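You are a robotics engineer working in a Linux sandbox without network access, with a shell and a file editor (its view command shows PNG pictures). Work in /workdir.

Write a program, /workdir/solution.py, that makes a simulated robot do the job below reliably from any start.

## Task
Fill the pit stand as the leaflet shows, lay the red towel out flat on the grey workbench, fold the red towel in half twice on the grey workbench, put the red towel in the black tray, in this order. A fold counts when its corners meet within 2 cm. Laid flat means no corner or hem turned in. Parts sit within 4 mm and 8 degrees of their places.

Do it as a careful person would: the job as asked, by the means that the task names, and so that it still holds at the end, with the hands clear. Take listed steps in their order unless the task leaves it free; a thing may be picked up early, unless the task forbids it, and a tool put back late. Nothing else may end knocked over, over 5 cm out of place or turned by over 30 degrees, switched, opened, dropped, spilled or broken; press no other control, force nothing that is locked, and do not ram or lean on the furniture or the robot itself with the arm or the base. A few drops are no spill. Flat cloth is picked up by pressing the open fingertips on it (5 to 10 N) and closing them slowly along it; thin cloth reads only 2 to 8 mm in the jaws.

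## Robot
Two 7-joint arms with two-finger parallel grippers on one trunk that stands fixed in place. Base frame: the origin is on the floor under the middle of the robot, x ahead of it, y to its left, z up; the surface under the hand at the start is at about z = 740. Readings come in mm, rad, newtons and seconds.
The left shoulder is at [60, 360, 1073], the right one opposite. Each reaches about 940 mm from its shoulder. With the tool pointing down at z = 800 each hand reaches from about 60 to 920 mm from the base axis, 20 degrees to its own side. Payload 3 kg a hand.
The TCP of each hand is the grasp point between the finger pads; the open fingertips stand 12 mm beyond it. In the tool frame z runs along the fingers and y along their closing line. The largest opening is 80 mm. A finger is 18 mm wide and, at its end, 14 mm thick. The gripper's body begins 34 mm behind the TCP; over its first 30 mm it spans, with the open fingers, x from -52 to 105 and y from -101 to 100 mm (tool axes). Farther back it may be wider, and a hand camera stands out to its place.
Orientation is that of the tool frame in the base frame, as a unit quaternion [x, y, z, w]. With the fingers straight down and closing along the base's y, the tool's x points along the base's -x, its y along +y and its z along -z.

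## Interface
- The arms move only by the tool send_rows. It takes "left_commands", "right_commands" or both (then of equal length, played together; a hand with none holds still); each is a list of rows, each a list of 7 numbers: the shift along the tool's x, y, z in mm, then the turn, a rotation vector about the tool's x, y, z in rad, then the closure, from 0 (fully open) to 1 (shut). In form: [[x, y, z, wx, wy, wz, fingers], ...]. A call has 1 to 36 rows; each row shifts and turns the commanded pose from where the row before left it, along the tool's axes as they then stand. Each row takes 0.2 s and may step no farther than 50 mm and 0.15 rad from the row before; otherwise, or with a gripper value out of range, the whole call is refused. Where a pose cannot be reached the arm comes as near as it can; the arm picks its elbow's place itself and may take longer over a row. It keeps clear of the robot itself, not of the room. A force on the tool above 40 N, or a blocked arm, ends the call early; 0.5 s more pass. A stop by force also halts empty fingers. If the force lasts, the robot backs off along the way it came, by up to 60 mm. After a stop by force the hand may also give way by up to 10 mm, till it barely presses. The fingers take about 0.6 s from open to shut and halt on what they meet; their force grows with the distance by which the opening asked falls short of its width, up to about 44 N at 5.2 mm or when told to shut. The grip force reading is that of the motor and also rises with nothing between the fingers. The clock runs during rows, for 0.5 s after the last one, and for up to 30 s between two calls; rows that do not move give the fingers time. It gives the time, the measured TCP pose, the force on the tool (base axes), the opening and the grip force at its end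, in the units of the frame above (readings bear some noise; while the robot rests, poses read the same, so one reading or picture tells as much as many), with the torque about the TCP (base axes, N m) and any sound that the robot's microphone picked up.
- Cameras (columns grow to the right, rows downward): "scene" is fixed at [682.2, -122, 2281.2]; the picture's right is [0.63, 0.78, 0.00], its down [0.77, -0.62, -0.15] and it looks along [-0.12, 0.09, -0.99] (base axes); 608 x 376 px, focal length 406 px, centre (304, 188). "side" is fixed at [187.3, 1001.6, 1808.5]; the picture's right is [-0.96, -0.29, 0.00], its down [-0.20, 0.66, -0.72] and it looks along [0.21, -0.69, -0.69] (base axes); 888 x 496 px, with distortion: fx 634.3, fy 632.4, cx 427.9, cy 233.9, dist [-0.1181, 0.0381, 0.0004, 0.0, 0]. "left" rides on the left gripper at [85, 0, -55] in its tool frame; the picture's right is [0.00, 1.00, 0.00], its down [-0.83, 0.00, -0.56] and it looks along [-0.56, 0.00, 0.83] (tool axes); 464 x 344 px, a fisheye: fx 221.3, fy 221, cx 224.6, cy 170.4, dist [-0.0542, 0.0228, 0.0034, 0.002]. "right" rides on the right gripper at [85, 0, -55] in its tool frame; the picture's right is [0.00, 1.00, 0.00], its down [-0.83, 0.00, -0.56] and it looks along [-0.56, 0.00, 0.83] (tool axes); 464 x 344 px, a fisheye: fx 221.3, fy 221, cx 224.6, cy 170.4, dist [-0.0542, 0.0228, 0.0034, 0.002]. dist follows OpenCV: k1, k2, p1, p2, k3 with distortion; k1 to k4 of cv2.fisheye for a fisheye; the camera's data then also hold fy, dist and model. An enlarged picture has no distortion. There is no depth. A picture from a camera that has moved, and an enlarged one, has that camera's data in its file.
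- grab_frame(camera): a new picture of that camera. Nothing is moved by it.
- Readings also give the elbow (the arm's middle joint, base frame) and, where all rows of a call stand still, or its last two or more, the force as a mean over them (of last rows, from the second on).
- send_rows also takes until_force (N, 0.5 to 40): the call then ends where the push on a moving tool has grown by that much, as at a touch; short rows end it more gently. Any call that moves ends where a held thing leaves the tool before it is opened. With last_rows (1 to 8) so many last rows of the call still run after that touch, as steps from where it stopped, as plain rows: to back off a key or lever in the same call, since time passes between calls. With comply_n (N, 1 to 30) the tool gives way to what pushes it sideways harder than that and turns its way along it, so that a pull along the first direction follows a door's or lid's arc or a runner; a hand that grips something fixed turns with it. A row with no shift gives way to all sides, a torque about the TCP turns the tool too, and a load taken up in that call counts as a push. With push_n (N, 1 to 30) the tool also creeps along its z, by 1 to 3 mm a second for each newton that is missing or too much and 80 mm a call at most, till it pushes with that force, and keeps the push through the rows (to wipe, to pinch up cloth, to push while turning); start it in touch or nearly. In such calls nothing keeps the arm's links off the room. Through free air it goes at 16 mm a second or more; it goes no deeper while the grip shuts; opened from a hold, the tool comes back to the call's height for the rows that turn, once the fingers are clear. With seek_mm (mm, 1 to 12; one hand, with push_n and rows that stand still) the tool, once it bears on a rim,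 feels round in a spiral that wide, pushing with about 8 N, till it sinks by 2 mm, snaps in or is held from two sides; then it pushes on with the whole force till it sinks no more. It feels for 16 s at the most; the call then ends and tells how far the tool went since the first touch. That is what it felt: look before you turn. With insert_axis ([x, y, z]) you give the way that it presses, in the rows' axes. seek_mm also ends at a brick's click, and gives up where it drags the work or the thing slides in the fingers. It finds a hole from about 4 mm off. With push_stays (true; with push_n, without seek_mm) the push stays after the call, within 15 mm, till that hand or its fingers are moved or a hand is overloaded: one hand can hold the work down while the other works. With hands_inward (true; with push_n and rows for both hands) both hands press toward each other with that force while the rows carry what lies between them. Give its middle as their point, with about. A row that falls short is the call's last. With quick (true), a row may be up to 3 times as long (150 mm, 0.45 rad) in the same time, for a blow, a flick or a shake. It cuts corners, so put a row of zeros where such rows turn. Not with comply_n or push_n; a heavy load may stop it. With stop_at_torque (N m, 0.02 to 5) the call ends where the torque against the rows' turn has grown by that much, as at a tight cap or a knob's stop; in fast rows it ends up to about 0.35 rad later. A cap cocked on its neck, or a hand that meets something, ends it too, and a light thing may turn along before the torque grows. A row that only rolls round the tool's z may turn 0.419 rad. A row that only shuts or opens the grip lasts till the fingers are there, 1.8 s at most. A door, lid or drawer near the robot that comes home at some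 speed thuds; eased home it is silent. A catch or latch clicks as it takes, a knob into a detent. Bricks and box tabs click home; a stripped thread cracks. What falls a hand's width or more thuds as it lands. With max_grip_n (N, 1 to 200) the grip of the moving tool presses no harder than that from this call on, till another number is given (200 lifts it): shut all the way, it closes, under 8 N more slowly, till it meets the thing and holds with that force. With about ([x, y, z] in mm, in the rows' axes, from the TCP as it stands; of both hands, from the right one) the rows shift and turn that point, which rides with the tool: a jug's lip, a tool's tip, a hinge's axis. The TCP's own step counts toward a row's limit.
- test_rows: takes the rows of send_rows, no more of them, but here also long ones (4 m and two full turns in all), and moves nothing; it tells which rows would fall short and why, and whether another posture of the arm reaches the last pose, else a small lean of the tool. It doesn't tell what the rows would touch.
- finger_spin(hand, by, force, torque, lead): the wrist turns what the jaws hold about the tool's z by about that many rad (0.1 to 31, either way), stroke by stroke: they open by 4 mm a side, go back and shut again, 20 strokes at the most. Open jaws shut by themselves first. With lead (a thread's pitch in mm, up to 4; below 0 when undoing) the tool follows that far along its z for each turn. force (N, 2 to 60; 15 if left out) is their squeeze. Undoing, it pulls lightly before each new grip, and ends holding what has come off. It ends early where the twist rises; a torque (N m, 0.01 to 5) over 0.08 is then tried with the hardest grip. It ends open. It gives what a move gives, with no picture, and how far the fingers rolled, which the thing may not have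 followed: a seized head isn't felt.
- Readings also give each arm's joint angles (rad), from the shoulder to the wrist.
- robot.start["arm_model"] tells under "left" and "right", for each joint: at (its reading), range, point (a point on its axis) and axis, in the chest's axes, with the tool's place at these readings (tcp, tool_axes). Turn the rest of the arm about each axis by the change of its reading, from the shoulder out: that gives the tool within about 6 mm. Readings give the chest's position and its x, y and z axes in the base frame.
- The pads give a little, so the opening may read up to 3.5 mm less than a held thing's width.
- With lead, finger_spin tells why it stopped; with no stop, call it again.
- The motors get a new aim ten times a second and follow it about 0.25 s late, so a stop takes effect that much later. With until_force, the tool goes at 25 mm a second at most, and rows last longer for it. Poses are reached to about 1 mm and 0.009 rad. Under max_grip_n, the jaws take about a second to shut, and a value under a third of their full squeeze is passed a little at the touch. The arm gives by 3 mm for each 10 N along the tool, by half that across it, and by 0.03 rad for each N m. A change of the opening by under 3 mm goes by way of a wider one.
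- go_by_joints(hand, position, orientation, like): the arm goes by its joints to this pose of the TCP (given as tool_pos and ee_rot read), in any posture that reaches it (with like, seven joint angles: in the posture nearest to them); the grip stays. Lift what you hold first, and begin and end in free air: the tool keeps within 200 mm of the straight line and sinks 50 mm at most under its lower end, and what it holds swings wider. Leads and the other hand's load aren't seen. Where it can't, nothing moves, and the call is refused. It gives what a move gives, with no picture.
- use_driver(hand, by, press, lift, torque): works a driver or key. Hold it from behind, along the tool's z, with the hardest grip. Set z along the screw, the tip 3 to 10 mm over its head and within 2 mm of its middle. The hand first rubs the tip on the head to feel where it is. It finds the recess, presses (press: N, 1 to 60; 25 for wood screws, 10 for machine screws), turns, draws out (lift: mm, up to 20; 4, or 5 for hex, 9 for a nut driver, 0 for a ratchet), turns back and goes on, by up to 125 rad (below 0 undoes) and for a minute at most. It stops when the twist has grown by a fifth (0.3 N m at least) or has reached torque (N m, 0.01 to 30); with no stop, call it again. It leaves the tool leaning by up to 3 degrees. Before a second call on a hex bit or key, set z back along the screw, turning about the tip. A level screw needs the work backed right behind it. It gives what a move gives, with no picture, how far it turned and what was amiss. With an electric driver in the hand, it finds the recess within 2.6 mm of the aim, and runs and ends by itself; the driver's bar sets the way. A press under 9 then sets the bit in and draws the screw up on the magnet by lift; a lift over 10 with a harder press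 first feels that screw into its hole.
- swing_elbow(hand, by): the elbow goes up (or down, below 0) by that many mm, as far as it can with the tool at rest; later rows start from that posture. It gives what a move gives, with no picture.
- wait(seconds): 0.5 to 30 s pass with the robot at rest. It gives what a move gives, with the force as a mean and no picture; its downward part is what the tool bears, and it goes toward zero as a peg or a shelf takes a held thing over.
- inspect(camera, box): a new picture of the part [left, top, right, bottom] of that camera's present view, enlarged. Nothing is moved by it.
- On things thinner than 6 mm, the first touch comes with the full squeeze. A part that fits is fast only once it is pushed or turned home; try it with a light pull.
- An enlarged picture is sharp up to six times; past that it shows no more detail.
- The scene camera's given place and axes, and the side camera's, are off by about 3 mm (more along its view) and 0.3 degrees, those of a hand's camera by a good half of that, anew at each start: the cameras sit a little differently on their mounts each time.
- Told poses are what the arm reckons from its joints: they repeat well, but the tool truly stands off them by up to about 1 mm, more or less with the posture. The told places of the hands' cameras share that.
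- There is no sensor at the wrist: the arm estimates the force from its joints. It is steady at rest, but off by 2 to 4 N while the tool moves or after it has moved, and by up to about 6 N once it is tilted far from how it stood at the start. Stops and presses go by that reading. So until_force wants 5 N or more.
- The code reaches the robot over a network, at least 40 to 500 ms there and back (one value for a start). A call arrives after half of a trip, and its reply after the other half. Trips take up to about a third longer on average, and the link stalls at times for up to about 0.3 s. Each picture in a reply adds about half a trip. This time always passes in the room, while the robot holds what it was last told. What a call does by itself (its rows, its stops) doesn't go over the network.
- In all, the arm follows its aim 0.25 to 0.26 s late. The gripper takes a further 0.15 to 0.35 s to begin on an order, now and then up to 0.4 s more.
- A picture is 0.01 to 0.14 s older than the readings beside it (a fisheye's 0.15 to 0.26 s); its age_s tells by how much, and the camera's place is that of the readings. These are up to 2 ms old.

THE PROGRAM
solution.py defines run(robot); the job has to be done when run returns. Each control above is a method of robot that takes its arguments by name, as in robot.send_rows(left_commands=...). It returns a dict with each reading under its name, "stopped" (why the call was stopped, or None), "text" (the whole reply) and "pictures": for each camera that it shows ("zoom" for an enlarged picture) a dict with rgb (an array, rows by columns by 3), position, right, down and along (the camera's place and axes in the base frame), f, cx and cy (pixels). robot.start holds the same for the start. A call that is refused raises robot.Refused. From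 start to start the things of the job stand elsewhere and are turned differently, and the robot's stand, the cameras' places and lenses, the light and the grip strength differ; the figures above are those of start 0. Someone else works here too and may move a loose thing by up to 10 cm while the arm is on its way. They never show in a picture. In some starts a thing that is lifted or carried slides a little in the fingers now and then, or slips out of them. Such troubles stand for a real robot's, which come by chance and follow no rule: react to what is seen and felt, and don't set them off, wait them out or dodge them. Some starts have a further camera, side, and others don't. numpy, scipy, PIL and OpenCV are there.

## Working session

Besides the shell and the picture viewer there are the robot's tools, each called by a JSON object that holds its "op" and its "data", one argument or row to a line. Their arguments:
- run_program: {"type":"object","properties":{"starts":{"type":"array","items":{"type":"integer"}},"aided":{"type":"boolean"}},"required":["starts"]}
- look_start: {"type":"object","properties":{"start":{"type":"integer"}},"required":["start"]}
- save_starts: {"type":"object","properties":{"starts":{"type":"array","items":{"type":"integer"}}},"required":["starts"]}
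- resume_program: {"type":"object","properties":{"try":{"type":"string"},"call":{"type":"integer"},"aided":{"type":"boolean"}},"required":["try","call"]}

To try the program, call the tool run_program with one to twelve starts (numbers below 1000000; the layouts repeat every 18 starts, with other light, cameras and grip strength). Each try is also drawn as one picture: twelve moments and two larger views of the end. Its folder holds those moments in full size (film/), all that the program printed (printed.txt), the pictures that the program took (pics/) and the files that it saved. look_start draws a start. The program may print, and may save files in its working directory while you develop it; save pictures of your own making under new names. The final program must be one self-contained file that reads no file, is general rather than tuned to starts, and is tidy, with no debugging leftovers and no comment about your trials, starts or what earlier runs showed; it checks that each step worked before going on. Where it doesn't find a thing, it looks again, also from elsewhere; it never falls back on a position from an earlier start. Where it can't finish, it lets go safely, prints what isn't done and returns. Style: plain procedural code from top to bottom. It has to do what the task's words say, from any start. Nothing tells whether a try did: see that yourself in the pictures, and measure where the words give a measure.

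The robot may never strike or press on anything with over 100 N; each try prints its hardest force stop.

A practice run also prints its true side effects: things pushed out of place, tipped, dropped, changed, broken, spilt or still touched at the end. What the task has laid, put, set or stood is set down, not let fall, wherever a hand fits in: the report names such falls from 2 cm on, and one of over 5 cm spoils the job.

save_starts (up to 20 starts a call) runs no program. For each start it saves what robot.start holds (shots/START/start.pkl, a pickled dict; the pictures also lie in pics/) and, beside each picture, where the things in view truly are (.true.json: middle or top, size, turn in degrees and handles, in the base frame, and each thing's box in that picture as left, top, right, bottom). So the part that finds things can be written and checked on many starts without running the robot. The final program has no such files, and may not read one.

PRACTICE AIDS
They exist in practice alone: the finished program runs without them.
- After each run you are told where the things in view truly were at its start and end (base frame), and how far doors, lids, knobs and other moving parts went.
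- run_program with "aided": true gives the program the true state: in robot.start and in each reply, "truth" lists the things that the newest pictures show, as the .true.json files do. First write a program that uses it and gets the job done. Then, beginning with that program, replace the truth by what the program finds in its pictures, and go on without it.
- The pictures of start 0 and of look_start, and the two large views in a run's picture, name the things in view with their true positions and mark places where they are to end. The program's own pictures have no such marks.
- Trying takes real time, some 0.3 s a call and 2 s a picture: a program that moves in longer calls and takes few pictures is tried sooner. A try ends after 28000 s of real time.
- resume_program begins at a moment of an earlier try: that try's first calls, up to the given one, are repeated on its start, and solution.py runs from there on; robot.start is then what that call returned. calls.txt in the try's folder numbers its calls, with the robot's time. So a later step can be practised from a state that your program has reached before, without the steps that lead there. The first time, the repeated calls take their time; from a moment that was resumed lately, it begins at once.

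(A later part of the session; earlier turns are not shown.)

```bash
cd /workdir && ls && ls src tmp runs && wc -l src/*.py && cat mk
```

```text
__pycache__
mk
pics
runs
shots
solution.py
src
start0
tmp
runs:
002_start10
003_start1
003_start12
003_start15
003_start3
003_start35
004_start3
005_start3
006_start3
007_start3
008_start10
008_start3
008_start5
009_start3
010_start3
011_start3
012_start1
013_start12
013_start15
014_start18
015_start19
015_start20
015_start21
015_start22
015_start23
015_start24
015_start27
015_start28
015_start30
015_start32
015_start33
015_start34
016_start36
017_start36
017_start48
017_start51
018_start36
018_start45
018_start48
018_start51
019_start20
019_start21
019_start23
019_start27
020_start21

src:
a_core.py
b_cam.py
c_fit.py
d_scene.py
dev.py
e_stand.py
f_cloth.py
g_towel.py
shim.py
x0.py
x1.py
x2.py
x3.py

tmp:
battery.png
driver.png
e1.py
ed.py
f1.py
f2.py
fits0.pkl
fits7.pkl
held_battery.pkl
held_driver.pkl
held_tube.pkl
kin.py
lg
lib.py
m1.py
m2.py
m3.py
m4.py
m5.py
m6.py
m7.py
mont.py
o1
o2
ortho.py
q1.py
q10.py
q11.py
q12.py
q2.py
q3.py
q4.py
q5.py
q6.py
q7.py
q8.py
q9.py
s1.py
s2.py
scenes0.png
scenes1.png
sum.py
t1.py
t2.py
t3.py
t4.py
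tl
truth.py
tube.png
tv.py
   480 src/a_core.py
    91 src/b_cam.py
   245 src/c_fit.py
   248 src/d_scene.py
    36 src/dev.py
   524 src/e_stand.py
    89 src/f_cloth.py
   309 src/g_towel.py
    13 src/shim.py
   106 src/x0.py
     6 src/x1.py
    26 src/x2.py
    14 src/x3.py
  2187 total
#!/bin/bash
cd /workdir; : > solution.py; for p in "$@"; do cat src/$p.py >> solution.py; done; python3 -m py_compile solution.py
```

```bash
cd /workdir && cat src/a_core.py
```

```text
"""Fill the pit stand, lay the red towel flat, fold it twice and put it in the tray.

Lengths are in mm. A pose is a 4 x 4 matrix in the base frame. Angles are in degrees,
except for joint angles and rotation vectors.
"""
import itertools

import cv2
import numpy as np
from scipy import ndimage
from scipy.optimize import least_squares
from scipy.spatial.transform import Rotation

HANDS = ('left', 'right')
OTHER = {'left': 'right', 'right': 'left'}
SIDE = {'left': 1.0, 'right': -1.0}
BENCH_Z = 740.0
HOVER_Z = BENCH_Z + 210.0
UP = np.array([0.0, 0.0, 1.0])
FULL_OPENING = 80.0

# What the program has learned so far in this run.
S = {}


class Trouble(Exception):
    """A step did not work."""


# ---------------------------------------------------------------- poses

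def unit(v):
    v = np.asarray(v, float)
    return v / (np.linalg.norm(v, axis=-1, keepdims=True) + 1e-12)


def length(v):
    return np.linalg.norm(v, axis=-1)


def heading(v):
    return float(np.degrees(np.arctan2(v[1], v[0])))


def way(angle):
    """The level unit vector with this heading."""
    return np.array([np.cos(np.radians(angle)), np.sin(np.radians(angle)), 0.0])


def wrap(angle, period=360.0):
    return (angle + period / 2) % period - period / 2


def at_height(p, z):
    return np.array([p[0], p[1], z], float)


def shift(x, y=None, z=None):
    pose = np.eye(4)
    pose[:3, 3] = x if y is None else (x, y, z)
    return pose


def turn(axis, angle):
    pose = np.eye(4)
    pose[:3, :3] = Rotation.from_rotvec(unit(axis) * np.radians(angle)).as_matrix()
    return pose


def nudge(six):
    """The pose given by a shift and a rotation vector."""
    pose = shift(six[:3])
    pose[:3, :3] = Rotation.from_rotvec(six[3:]).as_matrix()
    return pose


def frame(origin, y_axis, z_axis):
    z = unit(z_axis)
    x = unit(np.cross(y_axis, z))
    pose = shift(origin)
    pose[:3, :3] = np.column_stack([x, np.cross(z, x), z])
    return pose


def inverse(pose):
    return np.linalg.inv(pose)


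def place_of(pose):
    return pose[..., :3, 3].copy()


def carry(pose, points):
    return np.asarray(points, float) @ pose[:3, :3].T + pose[:3, 3]


def raised(pose, by):
    return shift(0, 0, by) @ pose


def raised_to(pose, z):
    return raised(pose, z - pose[2, 3])


def angle_between(a, b):
    return float(np.degrees(Rotation.from_matrix(a[:3, :3].T @ b[:3, :3]).magnitude()))


def pointing_down(place, camera_heading, lean=0.0):
    """A tool pose with its camera on the given side; a positive lean lowers the camera."""
    return frame(place, way(camera_heading - 90), -UP) @ turn([0, 1, 0], -lean)


def blend(a, b, parts):
    """Poses on the straight way from a to b."""
    parts = np.asarray(parts, float)[:, None]
    spin = Rotation.from_matrix(a[:3, :3].T @ b[:3, :3]).as_rotvec()
    poses = np.tile(np.eye(4), (len(parts), 1, 1))
    poses[:, :3, :3] = a[:3, :3] @ Rotation.from_rotvec(parts * spin).as_matrix()
    poses[:, :3, 3] = a[:3, 3] + parts * (b[:3, 3] - a[:3, 3])
    return poses


def block(pose, size, corner=0.0):
    """A piece of an obstacle: a box that stands on the pose's origin, with rounded upright edges."""
    return pose @ shift(0, 0, size[2] / 2), np.asarray(size, float) / 2, corner


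def box_corners(centre, size):
    return np.asarray(centre, float) + np.array(list(itertools.product((-.5, .5), repeat=3))) * size


# ---------------------------------------------------------------- the arms' kinematics

# Balls that cover the right arm when it stands straight up: link, place from the shoulder, radius.
ARM_BALLS = np.array([
    (0, 0, 0, -270, 85), (1, 0, 0, -170, 64), (1, 0, -25, -90, 62), (1, 0, -70, 0, 62),
    (2, 0, 70, 0, 62), (2, 0, 0, 0, 62), (2, 0, 35, 80, 62), (2, 0, 0, 160, 62),
    (3, 0, 0, 230, 60), (3, 82, 60, 316, 55), (4, 82, 0, 316, 55), (4, 82, -60, 316, 55),
    (4, 30, -25, 375, 56), (5, 0, 0, 455, 60), (5, 0, 40, 520, 50), (5, 0, 75, 575, 40),
    (5, 0, 88, 635, 42), (5, 0, 82, 700, 52), (5, 0, 35, 700, 52), (6, 0, -5, 700, 52),
    (6, -45, 0, 700, 52), (6, -88, 0, 660, 50), (6, -88, 0, 715, 50), (7, -88, 0, 770, 48)], float)
# Balls that cover the hand and its camera, and one finger at zero opening: place from the TCP, radius.
HAND_BALLS = np.array(
    [(-58, 0, -122, 32), (-28, 0, -60, 24), (86, 0, -58, 22), (55, 0, -78, 15)]
    + [(0, y, -55, 23) for y in (-82, -55, -28, 0, 28, 55, 82)]
    + [(0, y, -78, 28) for y in (-75, -38, 0, 38, 75)], float)
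FINGER_BALLS = np.array([(0, 15, -28, 12), (0, 11, -12, 11), (0, 6, 4, 9)], float)
FIRST_HAND_BALL = len(ARM_BALLS)
FIRST_FINGER_BALL = FIRST_HAND_BALL + len(HAND_BALLS)
LOAD_BALLS = 3
RADII = np.concatenate([ARM_BALLS[:, 4], HAND_BALLS[:, 3], FINGER_BALLS[:, 3], FINGER_BALLS[:, 3],
                        [15.0] * LOAD_BALLS])
JOINT_MARGIN = 0.06
STRETCHED_ELBOW = 0.62
HAND_TO_HAND_GAP = 6.0


def link_motions(points, axes, angles):
    """How each link is moved when the joints turn by the angles (postures x 7)."""
    motions = [np.tile(np.eye(4), (len(angles), 1, 1))]
    for point, axis, angle in zip(points, axes, angles.T):
        skew = np.cross(np.eye(3), axis)
        step = motions[0].copy()
        step[:, :3, :3] += (np.sin(angle)[:, None, None] * skew
                            + (1 - np.cos(angle))[:, None, None] * (skew @ skew))
        step[:, :3, 3] = point - step[:, :3, :3] @ point
        motions.append(motions[-1] @ step)
    return np.stack(motions, 1)


def read_arm(start, hand):
    """The arm's joints and tool as they stand with all joint angles at zero."""
    told = start['arm_model'][hand]
    chest = np.array(start['chest position'])
    points, axes = chest + told['point'], unit(told['axis'])
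    tool = shift(chest + told['tcp'])
    tool[:3, :3] = Rotation.from_matrix(np.array(told['tool_axes']).T).as_matrix()
    back = link_motions(points, axes, -np.array([told['at']]))[0]
    limits = np.array(told['range']) + [JOINT_MARGIN, -JOINT_MARGIN]
    limits[3, 0] = STRETCHED_ELBOW
    return {'points': np.array([carry(m, p) for m, p in zip(back, points)]),
            'axes': np.array([m[:3, :3] @ a for m, a in zip(back, axes)]),
            'tool': back[7] @ tool, 'low': limits[:, 0], 'high': limits[:, 1]}


def shoulder(hand):
    return S['arms'][hand]['points'][0]


def tool_poses(hand, joints):
    arm = S['arms'][hand]
    return link_motions(arm['points'], arm['axes'], joints)[:, 7] @ arm['tool']


def solve_joints(hand, joints, goals, rounds, keep_first=False):
    """Moves each posture to its goal by the least joint motion, as the controller does."""
    arm = S['arms'][hand]
    for done in range(rounds + 1):
        motions = link_motions(arm['points'], arm['axes'], joints)
        tool = motions[:, 7] @ arm['tool']
        spin = Rotation.from_matrix(goals[:, :3, :3] @ tool[:, :3, :3].transpose(0, 2, 1)).as_rotvec()
        miss = np.hstack([(goals[:, :3, 3] - tool[:, :3, 3]) / 300, spin])
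        if done == rounds:
            return joints, length(miss) < 0.006
        axes = np.einsum('njab,jb->nja', motions[:, :7, :3, :3], arm['axes'])
        points = np.einsum('njab,jb->nja', motions[:, :7, :3, :3], arm['points']) + motions[:, :7, :3, 3]
        effect = np.concatenate([np.cross(axes, tool[:, None, :3, 3] - points) / 300, axes], 2)
        if keep_first:
            effect[:, 0] = 0
        gram = effect.transpose(0, 2, 1) @ effect + 1e-4 * np.eye(6)
        step = (effect @ np.linalg.solve(gram, miss[..., None]))[..., 0]
        joints = joints + step / np.maximum(1, np.abs(step).max(1, keepdims=True) / 0.5)


def ball_places(hand, joints, opening):
    """Where the balls of the arm, the hand and what it holds are (postures x balls x 3)."""
    arm = S['arms'][hand]
    finger = FINGER_BALLS[:, :3] + [0, opening / 2, 0]
    on_tool = np.vstack([HAND_BALLS[:, :3], finger, finger * [1, -1, 1], S['load'][hand]])
    at_zero = np.vstack([arm['points'][0] + ARM_BALLS[:, 1:4] * [1, -SIDE[hand], 1], carry(arm['tool'], on_tool)])
    links = np.concatenate([ARM_BALLS[:, 0].astype(int), [7] * len(on_tool)])
    motions = link_motions(arm['points'], arm['axes'], joints)[:, links]
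    return np.einsum('nkab,kb->nka', motions[..., :3, :3], at_zero) + motions[..., :3, 3]


def set_load(hand, ends=((0, 0, -50), (0, 0, -50))):
    """Tells the planner from where to where, in the tool frame, the held thing reaches."""
    S['load'][hand] = np.linspace(ends[0], ends[1], LOAD_BALLS)


def distance_to(obstacle, points):
    """How far the points are from the named obstacle; below 0 inside it."""
    distances = []
    for pose, half, corner in S['obstacles'][obstacle]:
        beyond = np.abs((points - pose[:3, 3]) @ pose[:3, :3]) - half + (corner, corner, 0)
        aside = length(np.maximum(beyond[..., :2], 0)) + np.minimum(beyond[..., :2].max(-1), 0) - corner
        beyond = np.stack([aside, beyond[..., 2]], -1)
        distances.append(length(np.maximum(beyond, 0)) + np.minimum(beyond.max(-1), 0))
    return np.min(distances, 0)


def ball_gap(a, radii_a, b, radii_b):
    squares = (a * a).sum(-1)[..., :, None] + (b * b).sum(-1)[..., None, :] - 2 * a @ np.swapaxes(b, -1, -2)
    return (np.sqrt(np.maximum(squares, 0)) - radii_a[:, None] - radii_b).min((-1, -2))


def room_gap(balls, ignore=()):
    """The least gap from the arm to the bench, the known obstacles and its own base."""
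    spare = (RADII + np.where(np.arange(len(RADII)) < FIRST_HAND_BALL, 10, 0))[:balls.shape[1]]
    gap = (balls[:, 4:FIRST_FINGER_BALL, 2] - spare[4:FIRST_FINGER_BALL]).min(1) - BENCH_Z
    for name in S['obstacles']:
        if name not in ignore:
            gap = np.minimum(gap, (distance_to(name, balls[:, 7:]) - spare[7:]).min(1))
    return np.minimum(gap, ball_gap(balls[:, :7], RADII[:7], balls[:, 16:], spare[16:]) - 20)


def arms_gap(balls, other_balls):
    """The least gap between the two arms, fingers and loads apart."""
    n = FIRST_FINGER_BALL
    spare = RADII[:n] + np.where(np.arange(n) < FIRST_HAND_BALL, 5, 0)
    return ball_gap(balls[..., :n, :], spare, other_balls[..., :n, :], spare) - HAND_TO_HAND_GAP


def balls_now(hand):
    return ball_places(hand, joints_of(hand)[None], width_of(hand))


def gap_cost(gap):
    return 30.0 / (np.clip(gap, 0, 40) + 4.0)


def ways_to_do(hand, options, opening, ignore=(), other_arm=None):
    """The postures in which the arm gets through an option's poses, the best first.

    An option is a dict with 'poses' (equally many in each) and 'cost'. The other arm is given by its balls.
    After troubles, chance has a say, so that a way that has failed is not tried again and again.
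    """
    arm = S['arms'][hand]
    swings = np.array([0, .4, -.4, .8, -.8, 1.2, -1.2, 1.6, -1.6])
    paths = np.array([np.concatenate([o['poses'][:1]] + [blend(a, b, (1 / 3, 2 / 3, 1)) for a, b
                                                          in zip(o['poses'], o['poses'][1:])]) for o in options])
    which = np.repeat(np.arange(len(options)), len(swings))
    swing = np.tile(swings, len(options))
    first = paths[which, 0]
    wrist = first[:, :3, 3] - 207 * first[:, :3, 2] - shoulder(hand)
    bearing = np.arctan2(wrist[:, 1], wrist[:, 0])
    joints = np.tile([0, 0.3, 0, 2.1, 0, 0.9, 0], (len(which), 1))
    joints[:, 0] = -SIDE[hand] * (bearing + swing)
    joints[:, 2] = SIDE[hand] * swing
    roll = tool_poses(hand, joints)[:, :3, :3].transpose(0, 2, 1) @ first[:, :3, :3]
    joints[:, 6] = -SIDE[hand] * np.arctan2(roll[:, 1, 0] - roll[:, 0, 1], roll[:, 0, 0] + roll[:, 1, 1])
    joints, _ = solve_joints(hand, joints, first, 12, keep_first=True)
    middle = (arm['low'] + arm['high']) / 2
    joints = middle + wrap(joints - middle, 2 * np.pi)
    track, least = joints[:, None][:, :0], np.full(len(which), np.inf)
    for k in range(paths.shape[1]):
        joints, good = solve_joints(hand, joints, paths[which, k], 3)
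        balls = ball_places(hand, joints, opening)
        least = np.minimum(least, room_gap(balls[:, :-LOAD_BALLS], ignore))
        if other_arm is not None:
            least = np.minimum(least, arms_gap(balls, other_arm))
        good &= (least > 0) & (joints > arm['low']).all(1) & (joints < arm['high']).all(1)
        track = np.concatenate([track, joints[:, None]], 1)
        joints, track, least, which, swing = (a[good] for a in (joints, track, least, which, swing))
        if not len(which):
            return []
    slack = np.minimum(track - arm['low'], arm['high'] - track).min((1, 2))
    cost = (np.array([options[i]['cost'] for i in which]) + gap_cost(least) + np.abs(swing)
            + 0.2 / (np.minimum(slack, 0.5) + 0.06) + 0.15 * np.abs(track[:, 0] - joints_of(hand)).max(1)
            + 1.5 * S['troubles'] * S['chance'].random(len(options))[which])
    return [dict(options[which[i]], cost=cost[i], joints=track[i]) for i in np.argsort(cost)]


def best_pair(options, opening, ignore=()):
    """The best way for both arms to get through their poses together, or None."""
    ways = {h: ways_to_do(h, options[h], opening, ignore)[:60] for h in HANDS}
    if not all(ways.values()):
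        return None
    balls = {h: np.array([ball_places(h, w['joints'], opening) for w in ways[h]], np.float32) for h in HANDS}
    right_costs = np.array([w['cost'] for w in ways['right']])
    best = None
    for left, left_balls in zip(ways['left'], balls['left']):
        if best and left['cost'] + right_costs[0] + gap_cost(np.inf) >= best['cost']:
            break
        gap = arms_gap(balls['right'], left_balls).min(1)
        cost = np.where(gap > 0, left['cost'] + right_costs + gap_cost(gap), np.inf)
        if cost.min() < (best['cost'] if best else np.inf):
            best = {'cost': cost.min(), 'left': left, 'right': ways['right'][cost.argmin()]}
    return best


# ---------------------------------------------------------------- moving

def pose_of(hand):
    pose = shift(S['now'][hand + '_tool_pos'])
    pose[:3, :3] = Rotation.from_quat(S['now'][hand + '_ee_rot']).as_matrix()
    return pose


def joints_of(hand):
    return np.array(S['now'][hand + '_joint angles'])


def width_of(hand):
    return S['now'][hand + '_width']


def force_on(hand):
    return np.array(S['now'][hand + '_ft_force'])


def call(control, **arguments):
    """Uses one of the robot's controls and keeps its readings."""
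    try:
        reply = getattr(S['robot'], control)(**arguments)
    except S['robot'].Refused as refusal:
        raise Trouble(f'{control} was refused: {refusal}')
    S['now'].update(reply)
    return reply


def move(steps, pace=40.0, may_stop=False, **manner):
    """Takes one hand or both through their steps; tells why it was stopped, or None.

    A step is a pose to go to in a straight line, or an opening to take for one row.
    The pace is in mm a row.
    """
    rows = {h: [] for h in steps}
    last = {h: pose_of(h) for h in steps}
    for goals in zip(*steps.values()):
        count = 1
        for hand, goal in zip(steps, goals):
            if np.ndim(goal):
                count = max(count, int(np.ceil(max(length(place_of(goal - last[hand])) / pace,
                                                   angle_between(last[hand], goal) / 8.0))))
        for hand, goal in zip(steps, goals):
            if not np.ndim(goal):
                S['opening'][hand], goal = float(np.clip(goal, 0, FULL_OPENING)), last[hand]
            for pose in blend(last[hand], goal, np.arange(1, count + 1) / count):
                change = inverse(last[hand]) @ pose
                rows[hand].append([*change[:3, 3].tolist(), *Rotation.from_matrix(change[:3, :3]).as_rotvec().tolist(),
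                                   1 - S['opening'][hand] / FULL_OPENING])
                last[hand] = pose
    for begin in range(0, max(map(len, rows.values())), 36):
        stopped = call('send_rows', **{h + '_commands': r[begin:begin + 36] for h, r in rows.items()},
                       **manner)['stopped']
        if stopped and not may_stop:
            raise Trouble(stopped)
        if stopped:
            return stopped
    return None


def joint_way_gap(hand, a, b):
    balls = ball_places(hand, np.linspace(a, b, 25)[2:-2], width_of(hand))
    lowest = (balls[:, FIRST_HAND_BALL:, 2] - RADII[FIRST_HAND_BALL:]).min(1)
    sag = lowest.min() - min(lowest[0] - 20, lowest[-1] - 20, BENCH_Z + 100)
    return min(room_gap(balls).min(), arms_gap(balls, balls_now(OTHER[hand])).min(), sag)


def go_by_joints(hand, goal):
    begin = joints_of(hand)
    poses = tool_poses(hand, np.linspace(begin, goal, 3))
    bulge = place_of(poses[1] - (poses[0] + poses[2]) / 2)
    legs = 1 if length(bulge) < 120 else 3
    for joints in np.linspace(begin, goal, legs + 1)[1:]:
        pose = tool_poses(hand, joints[None])[0]
        stopped = call('go_by_joints', hand=hand, position=pose[:3, 3].tolist(), like=joints.tolist(),
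                       orientation=Rotation.from_matrix(pose[:3, :3]).as_quat().tolist())['stopped']
        if stopped:
            raise Trouble(stopped)


def travel(hand, goal):
    """Brings the arm into a posture by a clear way."""
    begin = joints_of(hand)
    if np.abs(goal - begin).max() < 0.01:
        return
    if joint_way_gap(hand, begin, goal) < 12:
        halfway = (begin + goal) / 2
        detours = [halfway + [SIDE[hand] * aside, -back, 0, -back * straighten, 0, 0, 0]
                   for back in (0, .2, .4, .7) for aside in (0, -.3, .3, -.6) for straighten in (0, .7, -.7)]
        detours = np.clip(detours, S['arms'][hand]['low'], S['arms'][hand]['high'])
        gaps = [min(joint_way_gap(hand, begin, d), joint_way_gap(hand, d, goal), 15) for d in detours]
        if max(gaps) < min(joint_way_gap(hand, begin, begin) - 2, 0):
            raise Trouble(f'the {hand} arm has no clear way')
        if np.argmax(gaps):
            go_by_joints(hand, detours[np.argmax(gaps)])
    go_by_joints(hand, goal)


def rise(hand, z=HOVER_Z):
    """Lifts the hand straight up, as near to the height as the arm can go."""
    pose, joints = pose_of(hand), joints_of(hand)[None]
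    arm, top = S['arms'][hand], pose[2, 3]
    for height in np.linspace(top, z, 9)[1:]:
        joints, good = solve_joints(hand, joints, raised_to(pose, height)[None], 3)
        if not good[0] or (joints < arm['low'] - 0.04).any() or (joints > arm['high'] + 0.04).any():
            break
        top = height
    if top > pose[2, 3] + 5:
        move({hand: [raised_to(pose, top)]})


def go_to_one_of(hand, options, opening=None, ignore=()):
    """Brings the hand to the first pose of the best option and returns that option."""
    ways = ways_to_do(hand, options, width_of(hand) if opening is None else opening, ignore, balls_now(OTHER[hand]))
    if not ways:
        raise Trouble(f'the {hand} hand cannot reach {place_of(options[0]["poses"][-1]).round()}')
    travel(hand, ways[0]['joints'][0])
    return ways[0]


def parking(hand, off_the_bench=False):
    right_side = (70, 345, -90) if off_the_bench else (330, 20, -40)
    offset = (130, 330, -60) if hand == 'left' else right_side
    return {'poses': [pointing_down(shoulder(hand) + offset, heading(offset) + 180)], 'cost': 0}


def park(hand, off_the_bench=False):
    """Takes the arm out of the way of the other arm, or out of the view of the whole bench."""
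    option = parking(hand, off_the_bench)
    if length(place_of(pose_of(hand) - option['poses'][0])) > 20:
        rise(hand)
        go_to_one_of(hand, [option])


def prepare(robot):
    S.clear()
    S.update(robot=robot, now=dict(robot.start), obstacles={}, load={}, parked={},
             troubles=0, chance=np.random.default_rng(0),
             arms={h: read_arm(robot.start, h) for h in HANDS},
             opening={h: min(robot.start[h + '_width'], FULL_OPENING) for h in HANDS})
    for hand in HANDS:
        set_load(hand)
        joints = ways_to_do(hand, [parking(hand)], FULL_OPENING)[0]['joints']
        S['parked'][hand] = ball_places(hand, joints, FULL_OPENING)
```

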